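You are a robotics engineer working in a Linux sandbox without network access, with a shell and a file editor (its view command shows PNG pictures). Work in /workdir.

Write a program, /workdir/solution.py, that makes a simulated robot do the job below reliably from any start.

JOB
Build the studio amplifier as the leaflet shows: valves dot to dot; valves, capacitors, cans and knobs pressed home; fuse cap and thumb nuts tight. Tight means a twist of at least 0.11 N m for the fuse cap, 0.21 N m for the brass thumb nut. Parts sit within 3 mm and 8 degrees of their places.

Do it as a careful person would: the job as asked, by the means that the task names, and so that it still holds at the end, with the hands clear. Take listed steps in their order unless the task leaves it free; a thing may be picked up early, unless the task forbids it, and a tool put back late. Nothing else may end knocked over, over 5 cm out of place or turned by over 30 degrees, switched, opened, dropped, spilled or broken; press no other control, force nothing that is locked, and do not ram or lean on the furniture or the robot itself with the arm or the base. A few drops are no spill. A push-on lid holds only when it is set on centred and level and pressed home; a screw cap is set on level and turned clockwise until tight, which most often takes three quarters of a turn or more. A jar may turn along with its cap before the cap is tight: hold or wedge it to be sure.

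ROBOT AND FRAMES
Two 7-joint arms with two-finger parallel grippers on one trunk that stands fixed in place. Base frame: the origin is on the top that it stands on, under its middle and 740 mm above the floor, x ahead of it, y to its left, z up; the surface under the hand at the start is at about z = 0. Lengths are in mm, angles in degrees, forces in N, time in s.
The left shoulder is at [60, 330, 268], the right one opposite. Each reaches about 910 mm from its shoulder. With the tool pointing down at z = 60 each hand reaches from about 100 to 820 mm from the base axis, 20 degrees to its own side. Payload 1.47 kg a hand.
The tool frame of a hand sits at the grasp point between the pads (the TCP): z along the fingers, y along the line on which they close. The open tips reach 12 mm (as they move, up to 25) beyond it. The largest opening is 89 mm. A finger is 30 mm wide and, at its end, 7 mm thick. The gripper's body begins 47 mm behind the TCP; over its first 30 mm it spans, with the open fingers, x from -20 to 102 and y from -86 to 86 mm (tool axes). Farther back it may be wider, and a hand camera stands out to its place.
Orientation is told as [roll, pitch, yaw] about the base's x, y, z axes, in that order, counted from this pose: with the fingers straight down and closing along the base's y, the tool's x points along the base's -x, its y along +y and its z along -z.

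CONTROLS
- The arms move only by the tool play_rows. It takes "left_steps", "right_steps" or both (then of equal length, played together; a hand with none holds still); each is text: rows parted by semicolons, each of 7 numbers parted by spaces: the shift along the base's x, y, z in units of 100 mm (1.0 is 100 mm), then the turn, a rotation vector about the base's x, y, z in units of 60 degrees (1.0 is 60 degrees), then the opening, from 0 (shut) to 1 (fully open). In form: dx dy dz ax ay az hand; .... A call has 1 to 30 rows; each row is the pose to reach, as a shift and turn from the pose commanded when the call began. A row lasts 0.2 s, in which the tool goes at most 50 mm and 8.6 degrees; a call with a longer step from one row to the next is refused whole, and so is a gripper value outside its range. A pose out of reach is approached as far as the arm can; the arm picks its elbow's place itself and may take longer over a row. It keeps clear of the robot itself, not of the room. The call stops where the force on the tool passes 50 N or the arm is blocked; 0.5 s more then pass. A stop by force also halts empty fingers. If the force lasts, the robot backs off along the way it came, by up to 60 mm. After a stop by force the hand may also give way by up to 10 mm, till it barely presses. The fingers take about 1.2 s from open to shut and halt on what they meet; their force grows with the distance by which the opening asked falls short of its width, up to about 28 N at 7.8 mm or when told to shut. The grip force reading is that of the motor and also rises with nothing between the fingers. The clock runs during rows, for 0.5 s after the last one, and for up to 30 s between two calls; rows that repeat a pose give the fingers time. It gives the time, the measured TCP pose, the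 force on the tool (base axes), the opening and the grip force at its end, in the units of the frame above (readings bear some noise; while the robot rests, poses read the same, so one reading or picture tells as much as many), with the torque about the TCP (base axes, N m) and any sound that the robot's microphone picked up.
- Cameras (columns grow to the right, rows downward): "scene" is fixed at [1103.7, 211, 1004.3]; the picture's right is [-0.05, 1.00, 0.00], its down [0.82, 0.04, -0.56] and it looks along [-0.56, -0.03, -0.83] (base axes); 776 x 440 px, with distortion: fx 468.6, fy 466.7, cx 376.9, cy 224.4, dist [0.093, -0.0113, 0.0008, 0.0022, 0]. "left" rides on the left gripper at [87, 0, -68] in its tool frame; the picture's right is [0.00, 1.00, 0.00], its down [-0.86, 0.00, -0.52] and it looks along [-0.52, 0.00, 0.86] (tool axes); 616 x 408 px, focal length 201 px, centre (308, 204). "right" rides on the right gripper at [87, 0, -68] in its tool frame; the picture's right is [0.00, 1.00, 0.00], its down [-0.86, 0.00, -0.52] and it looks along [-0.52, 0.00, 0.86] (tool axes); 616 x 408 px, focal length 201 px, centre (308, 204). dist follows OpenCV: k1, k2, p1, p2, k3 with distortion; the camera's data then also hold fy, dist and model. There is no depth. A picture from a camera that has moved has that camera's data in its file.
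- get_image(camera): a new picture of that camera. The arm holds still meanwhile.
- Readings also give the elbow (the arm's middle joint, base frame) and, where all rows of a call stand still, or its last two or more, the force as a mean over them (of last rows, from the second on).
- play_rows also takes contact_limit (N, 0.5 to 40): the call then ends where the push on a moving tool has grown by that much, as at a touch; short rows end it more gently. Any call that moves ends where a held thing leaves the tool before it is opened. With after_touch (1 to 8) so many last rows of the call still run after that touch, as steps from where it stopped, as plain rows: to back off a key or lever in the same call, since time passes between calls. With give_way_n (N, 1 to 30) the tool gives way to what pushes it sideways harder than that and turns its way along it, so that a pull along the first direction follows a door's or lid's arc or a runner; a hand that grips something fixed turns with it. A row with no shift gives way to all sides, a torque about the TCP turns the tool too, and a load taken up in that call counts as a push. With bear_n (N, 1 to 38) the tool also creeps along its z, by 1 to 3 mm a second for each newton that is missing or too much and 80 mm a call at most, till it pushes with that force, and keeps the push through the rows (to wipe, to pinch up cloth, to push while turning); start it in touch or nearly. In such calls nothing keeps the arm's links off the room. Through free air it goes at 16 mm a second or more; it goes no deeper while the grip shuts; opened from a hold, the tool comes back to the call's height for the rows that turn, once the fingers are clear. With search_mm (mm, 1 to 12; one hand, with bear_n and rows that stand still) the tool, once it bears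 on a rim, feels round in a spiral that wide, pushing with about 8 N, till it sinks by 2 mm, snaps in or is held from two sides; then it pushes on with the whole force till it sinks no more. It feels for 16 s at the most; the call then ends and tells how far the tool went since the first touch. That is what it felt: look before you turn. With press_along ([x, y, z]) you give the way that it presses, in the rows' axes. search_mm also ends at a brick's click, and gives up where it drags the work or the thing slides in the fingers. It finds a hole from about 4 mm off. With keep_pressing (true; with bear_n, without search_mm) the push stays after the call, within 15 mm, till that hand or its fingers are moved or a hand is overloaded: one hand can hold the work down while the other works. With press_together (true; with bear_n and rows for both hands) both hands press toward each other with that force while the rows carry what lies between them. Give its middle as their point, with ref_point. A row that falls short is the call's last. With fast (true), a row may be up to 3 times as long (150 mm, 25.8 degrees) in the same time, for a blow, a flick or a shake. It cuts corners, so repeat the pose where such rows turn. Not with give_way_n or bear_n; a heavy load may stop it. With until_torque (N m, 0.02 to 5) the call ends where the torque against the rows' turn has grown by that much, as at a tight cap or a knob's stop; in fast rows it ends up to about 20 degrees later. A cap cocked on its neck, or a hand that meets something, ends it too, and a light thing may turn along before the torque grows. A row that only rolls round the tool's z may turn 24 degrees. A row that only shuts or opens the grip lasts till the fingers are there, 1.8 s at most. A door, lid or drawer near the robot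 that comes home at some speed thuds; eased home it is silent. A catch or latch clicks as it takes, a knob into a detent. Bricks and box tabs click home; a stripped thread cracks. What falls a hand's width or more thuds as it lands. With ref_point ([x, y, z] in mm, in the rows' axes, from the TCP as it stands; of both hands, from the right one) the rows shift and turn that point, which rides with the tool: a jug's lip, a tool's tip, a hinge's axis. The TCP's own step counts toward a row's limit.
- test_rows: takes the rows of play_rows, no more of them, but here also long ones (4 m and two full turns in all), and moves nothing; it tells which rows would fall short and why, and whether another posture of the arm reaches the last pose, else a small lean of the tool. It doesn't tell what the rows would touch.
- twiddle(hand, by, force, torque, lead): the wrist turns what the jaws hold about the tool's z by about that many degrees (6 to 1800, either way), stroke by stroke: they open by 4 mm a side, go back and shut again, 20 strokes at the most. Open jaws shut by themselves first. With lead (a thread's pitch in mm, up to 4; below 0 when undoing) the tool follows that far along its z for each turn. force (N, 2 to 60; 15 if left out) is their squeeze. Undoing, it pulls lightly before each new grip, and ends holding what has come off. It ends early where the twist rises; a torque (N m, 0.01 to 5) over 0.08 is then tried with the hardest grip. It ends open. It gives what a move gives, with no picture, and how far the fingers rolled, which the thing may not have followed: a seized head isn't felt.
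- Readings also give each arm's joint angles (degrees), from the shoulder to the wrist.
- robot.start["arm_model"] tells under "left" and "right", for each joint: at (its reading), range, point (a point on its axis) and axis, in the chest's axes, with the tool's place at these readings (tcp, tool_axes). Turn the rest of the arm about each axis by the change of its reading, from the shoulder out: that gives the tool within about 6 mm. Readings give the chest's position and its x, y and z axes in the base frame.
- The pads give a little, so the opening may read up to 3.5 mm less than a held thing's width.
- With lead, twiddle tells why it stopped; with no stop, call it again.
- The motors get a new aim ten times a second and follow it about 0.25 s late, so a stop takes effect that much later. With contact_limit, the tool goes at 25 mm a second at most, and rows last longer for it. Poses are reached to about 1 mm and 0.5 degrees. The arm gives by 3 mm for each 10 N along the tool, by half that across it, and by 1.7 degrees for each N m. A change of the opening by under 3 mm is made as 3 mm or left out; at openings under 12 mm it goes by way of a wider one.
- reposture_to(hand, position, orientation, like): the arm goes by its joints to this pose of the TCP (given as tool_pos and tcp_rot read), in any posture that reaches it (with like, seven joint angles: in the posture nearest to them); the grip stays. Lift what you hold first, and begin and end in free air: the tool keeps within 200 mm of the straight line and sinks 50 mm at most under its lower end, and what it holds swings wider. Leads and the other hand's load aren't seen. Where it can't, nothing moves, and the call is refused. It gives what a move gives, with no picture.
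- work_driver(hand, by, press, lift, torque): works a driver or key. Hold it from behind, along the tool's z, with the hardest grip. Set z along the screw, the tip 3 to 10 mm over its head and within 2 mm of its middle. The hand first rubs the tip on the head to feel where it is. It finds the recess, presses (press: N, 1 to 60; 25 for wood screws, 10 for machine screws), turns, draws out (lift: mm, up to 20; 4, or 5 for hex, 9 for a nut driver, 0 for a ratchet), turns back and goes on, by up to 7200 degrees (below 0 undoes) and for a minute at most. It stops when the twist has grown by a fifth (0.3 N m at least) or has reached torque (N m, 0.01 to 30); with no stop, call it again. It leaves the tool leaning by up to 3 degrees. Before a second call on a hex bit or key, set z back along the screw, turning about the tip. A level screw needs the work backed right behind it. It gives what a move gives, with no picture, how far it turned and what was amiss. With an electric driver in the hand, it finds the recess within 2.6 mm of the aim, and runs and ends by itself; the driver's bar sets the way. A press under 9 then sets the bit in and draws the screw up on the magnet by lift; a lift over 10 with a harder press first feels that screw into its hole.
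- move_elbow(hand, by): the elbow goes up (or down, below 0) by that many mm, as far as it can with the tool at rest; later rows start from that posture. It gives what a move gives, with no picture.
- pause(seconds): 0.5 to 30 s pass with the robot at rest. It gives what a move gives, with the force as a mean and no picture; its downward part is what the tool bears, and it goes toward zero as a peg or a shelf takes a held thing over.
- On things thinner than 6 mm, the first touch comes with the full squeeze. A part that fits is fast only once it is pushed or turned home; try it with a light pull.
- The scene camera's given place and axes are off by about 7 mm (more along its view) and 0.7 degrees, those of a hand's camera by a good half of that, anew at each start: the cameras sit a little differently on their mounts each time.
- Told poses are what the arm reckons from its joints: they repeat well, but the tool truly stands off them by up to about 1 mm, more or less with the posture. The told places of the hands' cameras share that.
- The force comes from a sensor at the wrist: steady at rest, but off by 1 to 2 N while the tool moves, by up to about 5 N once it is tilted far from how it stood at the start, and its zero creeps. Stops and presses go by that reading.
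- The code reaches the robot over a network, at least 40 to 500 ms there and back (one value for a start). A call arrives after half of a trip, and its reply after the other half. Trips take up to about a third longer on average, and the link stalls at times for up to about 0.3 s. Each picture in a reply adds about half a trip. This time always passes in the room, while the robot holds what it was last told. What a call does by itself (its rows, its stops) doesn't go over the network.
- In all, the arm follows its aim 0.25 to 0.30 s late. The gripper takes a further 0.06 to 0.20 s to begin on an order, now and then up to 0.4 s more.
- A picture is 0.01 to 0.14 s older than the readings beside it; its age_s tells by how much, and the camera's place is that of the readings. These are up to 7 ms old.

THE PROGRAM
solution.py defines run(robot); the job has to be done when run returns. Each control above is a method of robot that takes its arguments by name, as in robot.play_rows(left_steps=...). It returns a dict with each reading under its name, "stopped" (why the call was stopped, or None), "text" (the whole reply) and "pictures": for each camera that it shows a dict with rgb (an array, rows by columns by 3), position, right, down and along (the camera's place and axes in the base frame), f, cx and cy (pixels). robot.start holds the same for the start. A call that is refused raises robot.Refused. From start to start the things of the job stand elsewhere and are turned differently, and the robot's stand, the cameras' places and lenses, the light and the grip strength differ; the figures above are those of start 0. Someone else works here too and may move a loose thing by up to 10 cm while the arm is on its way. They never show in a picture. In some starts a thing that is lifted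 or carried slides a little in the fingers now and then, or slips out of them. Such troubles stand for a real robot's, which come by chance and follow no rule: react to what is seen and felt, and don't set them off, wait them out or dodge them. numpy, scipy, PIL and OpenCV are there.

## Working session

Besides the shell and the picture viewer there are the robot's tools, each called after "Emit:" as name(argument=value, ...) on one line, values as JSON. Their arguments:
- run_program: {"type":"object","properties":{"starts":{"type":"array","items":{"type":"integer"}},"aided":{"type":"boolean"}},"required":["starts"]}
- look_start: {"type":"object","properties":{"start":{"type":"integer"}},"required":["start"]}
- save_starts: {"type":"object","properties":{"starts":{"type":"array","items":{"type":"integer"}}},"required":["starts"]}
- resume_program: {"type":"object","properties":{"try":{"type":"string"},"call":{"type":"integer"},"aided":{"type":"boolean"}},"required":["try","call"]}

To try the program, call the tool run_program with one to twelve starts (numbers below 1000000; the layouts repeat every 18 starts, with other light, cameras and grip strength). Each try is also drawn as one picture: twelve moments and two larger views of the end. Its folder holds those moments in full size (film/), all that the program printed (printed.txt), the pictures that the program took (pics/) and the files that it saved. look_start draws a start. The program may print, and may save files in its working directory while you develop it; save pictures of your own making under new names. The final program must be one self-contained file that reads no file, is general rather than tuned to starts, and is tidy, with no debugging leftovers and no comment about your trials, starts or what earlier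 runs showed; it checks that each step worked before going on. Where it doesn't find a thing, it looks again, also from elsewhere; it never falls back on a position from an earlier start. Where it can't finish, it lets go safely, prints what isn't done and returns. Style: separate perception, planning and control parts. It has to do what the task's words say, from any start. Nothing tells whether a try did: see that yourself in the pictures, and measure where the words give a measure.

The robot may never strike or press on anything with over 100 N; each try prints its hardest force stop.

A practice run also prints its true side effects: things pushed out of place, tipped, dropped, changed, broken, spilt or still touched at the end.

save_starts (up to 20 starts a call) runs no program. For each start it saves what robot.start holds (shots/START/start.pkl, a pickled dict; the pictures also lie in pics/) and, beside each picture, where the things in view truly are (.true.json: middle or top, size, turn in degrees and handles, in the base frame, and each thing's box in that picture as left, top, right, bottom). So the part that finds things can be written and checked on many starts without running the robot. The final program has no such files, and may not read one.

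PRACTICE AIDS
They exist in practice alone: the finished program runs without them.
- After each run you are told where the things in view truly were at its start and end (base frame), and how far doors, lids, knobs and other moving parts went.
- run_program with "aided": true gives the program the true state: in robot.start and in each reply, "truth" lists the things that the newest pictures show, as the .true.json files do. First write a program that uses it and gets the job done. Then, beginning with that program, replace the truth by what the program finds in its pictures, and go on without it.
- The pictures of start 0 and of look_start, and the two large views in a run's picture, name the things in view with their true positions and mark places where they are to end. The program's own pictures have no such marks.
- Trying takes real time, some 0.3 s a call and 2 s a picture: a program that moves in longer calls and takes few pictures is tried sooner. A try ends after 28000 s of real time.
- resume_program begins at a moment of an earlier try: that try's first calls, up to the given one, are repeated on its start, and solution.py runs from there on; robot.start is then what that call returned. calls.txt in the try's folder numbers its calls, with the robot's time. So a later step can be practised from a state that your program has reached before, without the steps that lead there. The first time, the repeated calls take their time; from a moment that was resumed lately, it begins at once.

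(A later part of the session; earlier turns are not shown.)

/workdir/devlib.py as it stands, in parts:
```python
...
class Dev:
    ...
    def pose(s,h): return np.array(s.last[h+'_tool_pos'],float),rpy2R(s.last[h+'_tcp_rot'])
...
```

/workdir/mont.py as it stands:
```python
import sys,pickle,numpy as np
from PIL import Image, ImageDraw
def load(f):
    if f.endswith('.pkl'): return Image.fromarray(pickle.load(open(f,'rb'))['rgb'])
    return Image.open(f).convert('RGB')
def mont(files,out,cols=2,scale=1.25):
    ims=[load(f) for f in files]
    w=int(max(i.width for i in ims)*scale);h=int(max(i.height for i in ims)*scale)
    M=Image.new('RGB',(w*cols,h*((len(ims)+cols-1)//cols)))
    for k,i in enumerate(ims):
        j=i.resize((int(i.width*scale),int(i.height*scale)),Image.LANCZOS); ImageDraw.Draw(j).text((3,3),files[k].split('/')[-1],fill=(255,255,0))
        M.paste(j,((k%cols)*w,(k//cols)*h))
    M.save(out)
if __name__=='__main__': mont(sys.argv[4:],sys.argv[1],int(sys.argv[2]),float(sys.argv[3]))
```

```bash
cd /workdir; cat > lg.sh <<'E'
#!/bin/bash
grep -v '^goto\|^settle\|^move\|^repo' $1/log.txt | sed -e "s/; the commanded pose.*//; s/the force on the tool changed by as much as was asked/CONTACT/; s/ (left hand)//; s/ (right hand)//; s/\.0\([], )]\)/\1/g; s/    TEXT/ T/; s/(\[2[57][19], -1[89][37], 50\], 4[25], 0, \[7, 92\]), //; s/(\[1[58][50], -14[65], 50\], 4[25], 0, \[7, 92\]), //; s/, /,/g; s/ g=.*//" | grep -v CONTACT
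E
./lg.sh runs/007_start0 | grep -v '^grip'; ./lg.sh runs/007_start11; grep push runs/007_start11/log.txt | head -0
```

```text
   TRUTH [([676,189,90],37,0,[81,99]),([725,225,29],37,0,[20,38]),([772,261,29],37,0,[20,38])]
touch t=27.2 l p=[441.5 84.3 81] r=[0 0 134.9] F=[0.1 -0.1 0.9] T=[-0.01 0 0.01] w=26.1
   TRUTH [([442,84,63],45,0,[54,72]),([725,225,29],37,0,[20,38]),([772,261,29],37,0,[20,38])]
bear t=29.5 l p=[441.8 84.3 76.3] r=[-0.2 0.8 134.8] F=[-0.2 -0.2 23.2] T=[-0.02 -0.02 0.01] w=26.1
 T ['heard: snap']
   TRUTH [([442,84,62],45,0,[53,71]),([725,225,29],37,0,[20,38]),([772,261,29],37,0,[20,38])]
ease t=31 l p=[441.9 84.2 76.3] r=[-0.1 0.3 134.9] F=[0.2 -0.4 6.9] T=[-0.05 -0.09 0.01] w=26.1
pull t=32.2 l p=[441.9 84.2 76.3] r=[-0.2 0.2 134.9] F=[2.5 -1 -0.1] T=[0.02 -0.18 -0.01] w=26.1
   TRUTH [([442,84,62],45,0,[53,71]),([725,225,29],37,0,[20,38]),([772,261,29],37,0,[20,38])]
   TRUTH [([613,322,118],37,1,[81,155]),([693,383,57],37,0,[20,94])]
touch t=56.9 l p=[396.8 41.1 118.1] r=[0 -0.3 135.1] F=[0.2 -0.6 1.2] T=[-0.03 -0.03 0] w=43.5
   TRUTH [([398,40,89],45,1,[51,126]),([693,383,57],37,0,[20,94])]
bear t=59.2 l p=[398.4 40.2 109.5] r=[-0.2 0.4 135] F=[-1.6 2.4 21.2] T=[0.03 0.01 0.01] w=43.5
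 T ['heard: snap']
   TRUTH [([398,40,87],45,1,[50,124]),([693,383,57],37,0,[20,94])]
ease t=60.7 l p=[397.9 40.7 109.5] r=[-0.1 -0.2 135] F=[-7.9 7.7 15.5] T=[-0.15 -0.07 0.05] w=43.5
pull t=61.9 l p=[397.9 40.7 109.5] r=[-0.1 -0.2 135] F=[-4.5 3.9 6.9] T=[-0.05 -0.11 -0.01] w=43.5
   TRUTH [([398,40,87],45,0,[50,124]),([693,383,57],37,0,[20,94])]
   TRUTH [([614,421,91],37,0,[80,101])]
touch t=84.4 l p=[399.7 139.6 192.1] r=[0 -0.6 -135.1] F=[1.2 -1.6 -1.6] T=[0.02 0.02 -0.17] w=56.1
   TRUTH [([399,139,175],45,0,[164,187])]
bear t=86.1 l p=[399.1 138.7 183.7] r=[0.1 -0.5 -134.9] F=[2 -1.5 -0.7] T=[-0.01 -0.04 -0.03] w=56.1
   TRUTH [([399,138,167],45,0,[155,178])]
   TRUTH [([399,138,161],45,0,[150,171])]
   TRUTH []
touch t=111.8 l p=[471.3 211.6 210.8] r=[0 0 -44.7] F=[-0.5 0 1] T=[0 -0.02 0] w=28.5
   TRUTH []
bear t=113.5 l p=[471.4 211.6 210.8] r=[0 -0.3 -44.7] F=[-0.7 0.8 6] T=[0.03 -0.01 0] w=28.5
bear t=114.9 l p=[470.8 211.6 210.8] r=[0 0 -44.7] F=[-0.4 -0.1 0.5] T=[0 0 0] w=28.5
   TRUTH []
turn t=117.4 l p=[471 211.5 210.8] r=[0 0.1 145.2] F=[-0.2 -0.5 3.5] T=[0 0.01 0] w=28.5
turn t=126.2 l p=[474.6 209.8 211.6] r=[-0.3 1 145.3] F=[7.3 -2.2 2.1] T=[0.01 -0.27 0.04] w=15.3
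turn t=135.5 l p=[474.9 209.7 210.6] r=[-0.2 0.2 144.8] F=[-0.1 -0.3 0] T=[0.05 -0.03 0.01] w=0
turn t=144.3 l p=[475 209.5 209.8] r=[-0.1 0.2 144.8] F=[-0.4 -0.4 0.2] T=[0.06 -0.05 0.01] w=0
turn t=153.2 l p=[474.9 208.6 208.8] r=[-0.2 0.1 144.7] F=[-0.2 -0.3 0] T=[0.05 -0.03 0.01] w=0
turn t=162.1 l p=[475.3 208.9 208.1] r=[-0.2 0 144.7] F=[-0.1 -0.2 0.1] T=[0.04 -0.01 0] w=0
turn t=170.8 l p=[475.5 208.5 207.6] r=[-0.2 0 144.6] F=[-0.3 -0.4 0.1] T=[0.05 -0.05 0.01] w=0
turn t=179.9 l p=[476 208.1 207.5] r=[-0.1 0.1 144.4] F=[-0.2 -1.5 3] T=[0 0 0.01] w=0
turn t=188.8 l p=[476.2 208.2 207.3] r=[0 0 144.6] F=[-0.7 -1 3.7] T=[0.02 -0.02 0.03] w=0
turn t=197.9 l p=[476.5 207.8 207.3] r=[-0.2 0 144.4] F=[0.3 -2 3.7] T=[0 0.01 0.01] w=0
   TRUTH []
   TRUTH [([400,138,92],45,0,[0,183])]
   TRUTH []
grip t=12.6 l p=[744.7 357 53.2] r=[0 -0.1 130.8] F=[0.7 0.4 0.2] T=[0.04 0.02 0] w=10
   TRUTH [([746,357,85],41,1,[66,104]),([795,308,33],41,0,[20,46])]
   goto: predicted short 40.772046712109336 [  0.07  58.89 -29.52  13.19  27.39 109.53 -56.23]
 T ['left hand out of reach,approached as far as the arm can: row 1 (row 1: the arm is stretched; short by 21 mm and 0 degrees)']
touch t=32.5 l p=[546.3 187.5 101.1] r=[-0.1 0.1 135] F=[0.1 0.5 0.9] T=[-0.03 0.05 0] w=10
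grip t=33.9 l p=[546.3 187.5 101] r=[-0.1 0.1 135] F=[0.3 0.4 0.2] T=[-0.06 0.04 0] w=26.8
   TRUTH [([547,188,71],45,0,[52,90]),([795,308,33],41,0,[20,46])]
grip t=43.4 l p=[790.6 306.3 51.8] r=[0 15 179.9] F=[0.8 0.7 1.6] T=[-0.03 0.07 -0.02] w=24.8
   TRUTH [([547,188,71],45,0,[52,90]),([795,307,92],40,0,[79,105])]
grip t=54.8 l p=[596.3 229.9 51.8] r=[0 14.9 179.9] F=[0.3 0.1 -0.2] T=[-0.01 0.04 -0.01] w=48.8
   TRUTH [([600,230,33],40,0,[20,46])]
grip t=60.2 l p=[599.6 230.3 50.2] r=[0.1 0.2 180] F=[0.4 0.4 0.3] T=[-0.07 0.06 -0.01] w=24.8
grip t=61.6 l p=[599.5 230.3 50.2] r=[0.1 0.2 180] F=[0.4 0.3 0.2] T=[-0.04 0.06 -0.01] w=48.8
grip t=65.5 l p=[600 229.5 49.9] r=[0.2 0 90.2] F=[0 0 0.2] T=[0 0.01 0] w=25.6
touch t=83.9 l p=[547.1 188.5 102.6] r=[0.3 0.1 -149.7] F=[2.9 0.8 0] T=[-0.01 -0.02 0] w=25.6
   TRUTH [([547,189,86],160,0,[73,99])]
bear t=86 l p=[547 188.5 102.6] r=[0.3 0.2 -149.8] F=[2.3 0.2 3.1] T=[0.03 0 -0.01] w=25.6
bear t=87.5 l p=[547.1 188.5 102.6] r=[0.1 0.1 -149.8] F=[-0.1 0.5 2.9] T=[0.06 0.02 -0.02] w=25.6
   TRUTH [([547,189,86],161,0,[73,99])]
turn t=90 l p=[546.5 188 102.1] r=[0 0.2 69.9] F=[-0.7 -2.3 3.7] T=[0 0.06 0.01] w=25.6
grip t=96 l p=[546.3 187.9 100.9] r=[0.2 0 -150] F=[1.4 -1.1 0.2] T=[-0.02 0.02 -0.03] w=25.2
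turn t=98.2 l p=[546.8 188.7 100.5] r=[0 0.1 69.8] F=[3.9 0.6 0] T=[0.02 0.04 -0.03] w=25.2
grip t=103.4 l p=[546 188 99.6] r=[0.3 -0.2 -150.1] F=[1.3 -2.2 0.5] T=[-0.05 -0.07 -0.03] w=24.8
turn t=105.6 l p=[546.8 188.8 99.2] r=[-0.1 0.2 70] F=[2.7 -0.7 2] T=[0.06 0.11 0.01] w=24.8
grip t=110.8 l p=[545.5 187.8 97.4] r=[0.1 0 -150] F=[3.1 -2.1 0.4] T=[0.04 0.06 -0.03] w=24.4
   TRUTH [([547,189,84],102,0,[71,97])]
   TRUTH [([400,138,92],45,0,[0,183])]
turn t=113.6 l p=[546.9 189.2 97] r=[-0.3 0 69.7] F=[5 -0.3 0.7] T=[0.09 0 0.01] w=24.4
grip t=119.2 l p=[545.3 187.6 96] r=[0.3 0.1 -149.8] F=[1.2 -2.3 0.7] T=[0.02 -0.02 -0.01] w=24.8
turn t=121.4 l p=[547.1 189.2 95.4] r=[0.1 -0.1 70.1] F=[4.5 0 2.4] T=[-0.08 0.12 0.01] w=24.4
grip t=127.2 l p=[545.2 187.5 93.8] r=[0.1 0 -149.9] F=[2 -2.4 0.4] T=[0.04 0.03 0.01] w=24.8
   TRUTH [([547,189,83],179,0,[70,96])]
   TRUTH [([400,138,92],45,0,[0,183])]
turn t=130.2 l p=[547 189.5 93.2] r=[-0.3 0 69.8] F=[5.4 1.6 0.4] T=[0.08 0.02 0.02] w=24.8
grip t=135.9 l p=[545.7 188 93.4] r=[0.5 -0.1 -149.4] F=[1.9 -2.6 0.5] T=[0.03 0.01 0.01] w=25.2
turn t=138.1 l p=[547.2 189.3 93] r=[0.2 -0.3 70.4] F=[4.8 0.4 0.5] T=[0.11 0.1 0.02] w=25.2
grip t=143.3 l p=[545.1 187.4 92.3] r=[0.2 0 -150] F=[0.3 0.3 0.6] T=[0.01 0.06 0.01] w=25.2
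turn t=145.3 l p=[546.5 188.3 91.9] r=[-0.3 0.1 110.1] F=[1.8 -2.5 0.8] T=[0.15 -0.01 -0.15] w=25.2
 T ['stopped in row 7: the torque grew by the amount asked
   TRUTH [([547,189,81],173,0,[68,94])]
   TRUTH [([400,138,92],45,0,[0,183])]
grip t=147.4 l p=[546.2 189.6 91.6] r=[-0.4 0.1 110.8] F=[0.1 -0.4 0.3] T=[0.07 0.02 -0.01] w=44.4
   TRUTH [([547,189,81],173,0,[68,94])]
push t=155.4 l p=[482.9 53.9 50.1] r=[-0.7 0 45.5] F=[11.1 -10.2 -7.5] T=[-0.01 -0.09 -0.04] w=0
push t=157.5 l p=[480 55.1 50.8] r=[-1.1 0 45.3] F=[17.3 -14.8 -9.1] T=[-0.08 -0.02 -0.11] w=0
push t=159.7 l p=[476.4 59 51.5] r=[-1.2 -0.1 45.3] F=[16.8 -16.1 -8.2] T=[-0.09 -0.01 -0.06] w=0
push t=160.8 l p=[474.8 60.4 51.5] r=[-1.2 -0.1 45.3] F=[16.9 -16.2 -7.9] T=[-0.1 -0.03 -0.05] w=0
   TRUTH [([392,145,92],45,0,[0,183])]
```

```bash
cd /workdir; ./lg.sh runs/007_start2 | grep -v '^grip\|^pull\|^ease' | cut -c1-175; grep -n -B2 -A1 'passed\|passes\|blocked\|50 N' runs/007_start2/log.txt | cut -c1-220 | head -20
```

```text
   goto: predicted short 9.502442335368308 [  49.45  -26.58  -53.26  113.7   -21.15   83.43 -175.  ]
   TRUTH [([279,-188,109],45,0,[67,152]),([798,336,33],38,0,[20,46])]
touch t=28.2 r p=[337.1 172.1 126.1] r=[0.2 0 -45.1] F=[-0.4 0.1 0] T=[-0.02 -0.09 0] w=31.9
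   TRUTH [([338,171,93],48,0,[50,135]),([798,336,33],38,0,[20,46])]
bear t=30.5 r p=[338.4 175.4 125.8] r=[0.1 0.2 -45.2] F=[-0.1 0.4 23.9] T=[0.06 -0.1 -0.04] w=31.9
bear t=32.8 r p=[338.4 175.4 125.8] r=[0.1 0.2 -45.2] F=[-0.6 -0.4 25.7] T=[-0.04 -0.1 -0.02] w=31.9
bear t=35 r p=[338.4 175.4 125.8] r=[0.1 0.2 -45.2] F=[0 0.3 23.8] T=[0.02 -0.07 -0.01] w=31.9
   TRUTH [([339,174,93],48,0,[50,135]),([798,336,33],38,0,[20,46])]
   TRUTH [([371,136,66],48,90,[49,84]),([798,336,33],38,0,[20,46])]
 T ['stopped in row 3: the held thing left the tool
   TRUTH [([371,136,66],48,90,[49,84]),([798,336,33],38,0,[20,46])]
 T ['right hand out of reach,approached as far as the arm can: row 3 (row 3: the arm would meet the other arm; short by 9 mm and 0 degrees)','the left forearm leant on somethi
 T ['stops so far: 2,the hardest at 69 N','stopped in row 3: the force on the tool passed its limit at 64 N (the readings are from after the stop) (hand on the other arm)
touch t=57.9 r p=[390.1 223.3 225.4] r=[6.5 1.5 -40.1] F=[-0.3 -0.4 0.9] T=[0.03 -0.03 0.01] w=0
   TRUTH [([371,136,66],48,90,[49,84]),([798,336,33],38,0,[20,46])]
bear t=60.3 r p=[392.6 228.5 216.4] r=[9.3 2.3 -39.3] F=[-2.8 -3.3 22] T=[0.15 -0.11 0.05] w=0
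 T ['stops so far: 2,the hardest at 69 N']
bear t=62.6 r p=[393.1 229.6 214.9] r=[10.2 2.5 -39] F=[-2 -4 25.1] T=[0.17 -0.03 0.01] w=0
 T ['stops so far: 2,the hardest at 69 N']
bear t=64.9 r p=[392.9 229.4 214.8] r=[10.3 2.6 -38.9] F=[-2.2 -4 25.4] T=[0.13 -0.08 0] w=0
 T ['stops so far: 2,the hardest at 69 N']
   TRUTH [([371,136,66],48,90,[49,84]),([798,336,33],38,0,[20,46])]
 T ['stops so far: 2,the hardest at 69 N']
 T ['stops so far: 2,the hardest at 69 N']
 T ['stops so far: 2,the hardest at 69 N']
 T ['stops so far: 2,the hardest at 69 N']
   TRUTH [([371,136,66],48,90,[49,84]),([798,336,33],38,0,[20,46])]
 T ['stops so far: 2,the hardest at 69 N']
 T ['stops so far: 2,the hardest at 69 N']
 T ['stops so far: 2,the hardest at 69 N']
 T ['stops so far: 2,the hardest at 69 N']
 T ['stops so far: 2,the hardest at 69 N']
 T ['stops so far: 2,the hardest at 69 N']
   TRUTH [([287,-261,40],143,0,[0,80]),([331,-217,100],90,0,[60,140])]
 T ['stops so far: 2,the hardest at 69 N']
 T ['stops so far: 2,the hardest at 69 N']
 T ['stops so far: 2,the hardest at 69 N']
 T ['stops so far: 2,the hardest at 69 N']
 T ['stops so far: 2,the hardest at 69 N']
 T ['stops so far: 2,the hardest at 69 N']
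 T ['stops so far: 2,the hardest at 69 N']
 T ['stops so far: 2,the hardest at 69 N']
 T ['stops so far: 2,the hardest at 69 N']
 T ['stops so far: 2,the hardest at 69 N']
 T ['stops so far: 2,the hardest at 69 N']
touch t=99 r p=[399.1 40.8 120.2] r=[0.3 0 135] F=[0.2 0.3 -0.6] T=[-0.05 0 0.01] w=26.4
   TRUTH [([287,-261,40],143,0,[0,80]),([398,40,88],45,1,[48,128])]
bear t=101.4 r p=[399.2 41.5 108.5] r=[0.3 0.1 135.1] F=[-3.4 -3.7 24.8] T=[-0.14 0.09 -0.01] w=26.4
 T ['heard: snap','stops so far: 2,the hardest at 69 N']
   TRUTH [([287,-261,40],143,0,[0,80]),([398,41,76],45,1,[36,116])]
 T ['stops so far: 2,the hardest at 69 N']
 T ['stops so far: 2,the hardest at 69 N']
 T ['stops so far: 2,the hardest at 69 N']
 T ['stops so far: 2,the hardest at 69 N']
   TRUTH [([287,-261,40],143,0,[0,80]),([398,40,76],45,0,[36,116])]
 T ['stops so far: 2,the hardest at 69 N']
 T ['stops so far: 2,the hardest at 69 N']
 T ['stops so far: 2,the hardest at 69 N']
 T ['stops so far: 2,the hardest at 69 N']
 T ['stops so far: 2,the hardest at 69 N']
   TRUTH [([286,-260,99],143,1,[59,140]),([398,40,76],45,0,[36,116])]
 T ['stops so far: 2,the hardest at 69 N']
 T ['stops so far: 2,the hardest at 69 N']
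 T ['stops so far: 2,the hardest at 69 N']
 T ['stops so far: 2,the hardest at 69 N']
touch t=125.2 r p=[353.2 -4.1 121.9] r=[0.3 0.2 141.1] F=[0.4 -0.2 0.8] T=[-0.01 -0.07 -0.02] w=26.4
   TRUTH [([353,-5,89],51,1,[48,129]),([398,40,76],45,0,[36,116])]
bear t=127.6 r p=[353.5 -2.7 121.1] r=[1.2 0.6 140] F=[-2.5 -1.7 27.1] T=[-0.16 0.1 -0.27] w=26.4
 T ['stops so far: 2,the hardest at 69 N']
bear t=129.8 r p=[353.1 -3.1 121] r=[0.9 0.5 140] F=[-0.8 0 26.4] T=[-0.06 0.01 -0.27] w=26.4
 T ['stops so far: 2,the hardest at 69 N']
bear t=132.1 r p=[352.6 -3 121] r=[0.8 0.5 139.9] F=[-0.1 0.6 24.1] T=[0.02 -0.05 -0.28] w=26.4
 T ['stops so far: 2,the hardest at 69 N']
   TRUTH [([352,-5,88],49,2,[48,129]),([398,40,76],45,0,[36,116])]
 T ['stops so far: 2,the hardest at 69 N']
 T ['stops so far: 2,the hardest at 69 N']
 T ['stops so far: 2,the hardest at 69 N']
 T ['stops so far: 2,the hardest at 69 N']
   TRUTH [([352,-6,88],45,0,[48,128]),([398,40,76],45,0,[36,116])]
 T ['stops so far: 2,the hardest at 69 N']
 T ['stops so far: 2,the hardest at 69 N']
 T ['stops so far: 2,the hardest at 69 N']
 T ['stops so far: 2,the hardest at 69 N']
 T ['stops so far: 2,the hardest at 69 N']
 T ['stops so far: 2,the hardest at 69 N']
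   TRUTH [([243,-83,125],45,0,[66,183]),([95,-89,65],45,0,[6,123])]
 T ['stops so far: 2,the hardest at 69 N']
 T ['stops so far: 2,the hardest at 69 N']
 T ['stops so far: 2,the hardest at 69 N']
 T ['stops so far: 2,the hardest at 69 N']
 T ['stops so far: 2,the hardest at 69 N']
 T ['stops so far: 2,the hardest at 69 N']
 T ['stops so far: 2,the hardest at 69 N']
 T ['stops so far: 2,the hardest at 69 N']
 T ['stops so far: 2,the hardest at 69 N']
 T ['stops so far: 2,the hardest at 69 N']
 T ['stops so far: 2,the hardest at 69 N']
touch t=163.3 r p=[399.5 138.6 144.3] r=[0 0.1 134.8] F=[-0.4 -0.1 -0.1] T=[-0.08 0.06 0] w=44.9
   TRUTH [([400,138,108],45,1,[49,167]),([95,-89,65],45,0,[6,123])]
bear t=165.7 r p=[399.3 139.2 130.5] r=[0.7 0.1 135] F=[-2.5 -3.9 23.2] T=[-0.12 0.13 0.01] w=44.9
 T ['heard: snap','stops so far: 2,the hardest at 69 N']
   TRUTH [([400,138,95],45,0,[36,153]),([95,-89,65],45,0,[6,123])]
 T ['stops so far: 2,the hardest at 69 N']
 T ['stops so far: 2,the hardest at 69 N']
 T ['stops so far: 2,the hardest at 69 N']
   TRUTH [([399,137,95],45,1,[36,153]),([95,-89,65],45,0,[6,123])]
 T ['stops so far: 2,the hardest at 69 N']
 T ['stops so far: 2,the hardest at 69 N']
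 T ['stops so far: 2,the hardest at 69 N']
 T ['stops so far: 2,the hardest at 69 N']
 T ['stops so far: 2,the hardest at 69 N']
 T ['stops so far: 2,the hardest at 69 N']
   TRUTH [([399,137,95],45,1,[36,153]),([94,-88,124],45,0,[65,183])]
 T ['stops so far: 2,the hardest at 69 N']
 T ['stops so far: 2,the hardest at 69 N']
 T ['stops so far: 2,the hardest at 69 N']
 T ['stops so far: 2,the hardest at 69 N']
touch t=191.8 r p=[443 180.7 146.2] r=[1 0.1 84.8] F=[-0.1 -0.1 -0.3] T=[0.21 0.01 -0.02] w=44.4
   TRUTH [([399,137,95],45,1,[36,153]),([443,181,107],45,0,[48,165])]
bear t=194.2 r p=[443.6 185.4 139.2] r=[1.2 -0.6 84.4] F=[-1.4 -0.5 25.2] T=[-0.03 0.06 -0.05] w=44.4
 T ['stops so far: 2,the hardest at 69 N']
bear t=196.4 r p=[443.3 185.1 139.1] r=[1 -0.8 84.4] F=[-0.4 0.6 24.1] T=[0.05 -0.03 -0.05] w=44.4
 T ['stops so far: 2,the hardest at 69 N']
bear t=198.7 r p=[443.3 184.7 139] r=[1.1 -0.9 84.4] F=[0.4 0.3 24.6] T=[0.1 -0.1 -0.02] w=44.4
 T ['stops so far: 2,the hardest at 69 N']
   TRUTH [([399,137,95],45,0,[36,153]),([443,184,100],45,3,[40,160])]
 T ['stops so far: 2,the hardest at 69 N']
 T ['stops so far: 2,the hardest at 69 N']
 T ['stops so far: 2,the hardest at 69 N']
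 T ['stops so far: 2,the hardest at 69 N']
   TRUTH [([399,137,95],45,0,[36,153]),([443,181,99],45,1,[40,158])]
 T ['stops so far: 2,the hardest at 69 N']
 T ['stops so far: 2,the hardest at 69 N']
 T ['stops so far: 2,the hardest at 69 N']
 T ['stops so far: 2,the hardest at 69 N']
 T ['stops so far: 2,the hardest at 69 N']
 T ['stops so far: 2,the hardest at 69 N']
   TRUTH [([130,78,111],-35,1,[57,165])]
 T ['stops so far: 2,the hardest at 69 N']
 T ['stops so far: 2,the hardest at 69 N']
 T ['stops so far: 2,the hardest at 69 N']
 T ['stops so far: 2,the hardest at 69 N']
 T ['stops so far: 2,the hardest at 69 N']
 T ['stops so far: 2,the hardest at 69 N']
 T ['stops so far: 2,the hardest at 69 N']
 T ['stops so far: 2,the hardest at 69 N']
 T ['stops so far: 2,the hardest at 69 N']
 T ['stops so far: 2,the hardest at 69 N']
 T ['stops so far: 2,the hardest at 69 N']
touch t=232.8 r p=[357.4 96.2 141.2] r=[-0.1 0.8 -175] F=[1.5 1 -0.1] T=[0.03 -0.17 0.01] w=35.3
   TRUTH [([363,96,108],41,19,[49,167])]
bear t=235.2 r p=[358.3 100.2 136.4] r=[-0.1 1.3 -174.9] F=[-2.5 -1.3 25] T=[-0.03 -0.14 -0.02] w=35.3
 T ['stops so far: 2,the hardest at 69 N']
bear t=237.5 r p=[353.6 99.4 134.3] r=[-0.3 1.2 -174.8] F=[-4.3 0 23.5] T=[0.05 -0.2 0.01] w=35.3
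 T ['stops so far: 2,the hardest at 69 N']
bear t=239.7 r p=[355.3 97.1 117.8] r=[-0.2 1.9 -175] F=[2.7 1.3 15] T=[0.08 -0.46 -0.01] w=35.3
 T ['stops so far: 2,the hardest at 69 N']
   TRUTH [([366,97,90],53,52,[37,142])]
 T ['stops so far: 2,the hardest at 69 N']
 T ['stops so far: 2,the hardest at 69 N']
 T ['stops so far: 2,the hardest at 69 N']
 T ['stops so far: 2,the hardest at 69 N']
   TRUTH [([425,101,68],98,90,[44,92])]
42-goto t=54.3 r p=[381.7 206.5 280.3] r=[0.2 0.2 -45.7] F=[2.6 -12.0 2.1] T=[0.45 0.07 -0.26] w=0.0 g=22.8 q=[ 42  34  28  64 -15  84 -68]
43-goto t=55.5 r p=[391.4 216.1 245.0] r=[6.4 2.3 -43.0] F=[-0.3 -2.3 -0.7] T=[0.2 -0.03 -0.02] w=0.0 g=22.6 q=[ 38  31  29  78 -15  68 -70]
44:    TEXT ['right hand out of reach, approached as far as the arm can: row 3 (row 3: the arm would meet the other arm; short by 9.0 mm and 0.0 degrees)', 'the left forearm leant on something, up to 20 N', 'stops so far
45-settle t=56.7 r p=[391.1 222.8 224.4] r=[6.7 2.0 -40.3] F=[-0.1 -0.6 -0.1] T=[0.03 -0.03 0.01] w=0.0 g=23.3
46:    TEXT ['stops so far: 2, the hardest at 69 N', 'stopped in row 3 (left hand): the force on the tool passed its limit at 64 N (the readings are from after the stop) (hand on the other arm); the commanded pose is now
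47-touch t=57.9 r p=[390.1 223.3 225.4] r=[6.5 1.5 -40.1] F=[-0.3 -0.4 0.9] T=[0.03 -0.03 0.01] w=0.0 g=22.8
```

```bash
cd /workdir; python3 mont.py v/a.png 3 1.0 runs/007_start0/p_{knobfar,knobside1,nutside0,nutside1,nutover,guardfar,guardfar2,canside1}.pkl runs/007_start2/p_capacfar.pkl
```

```text
(no output)
```

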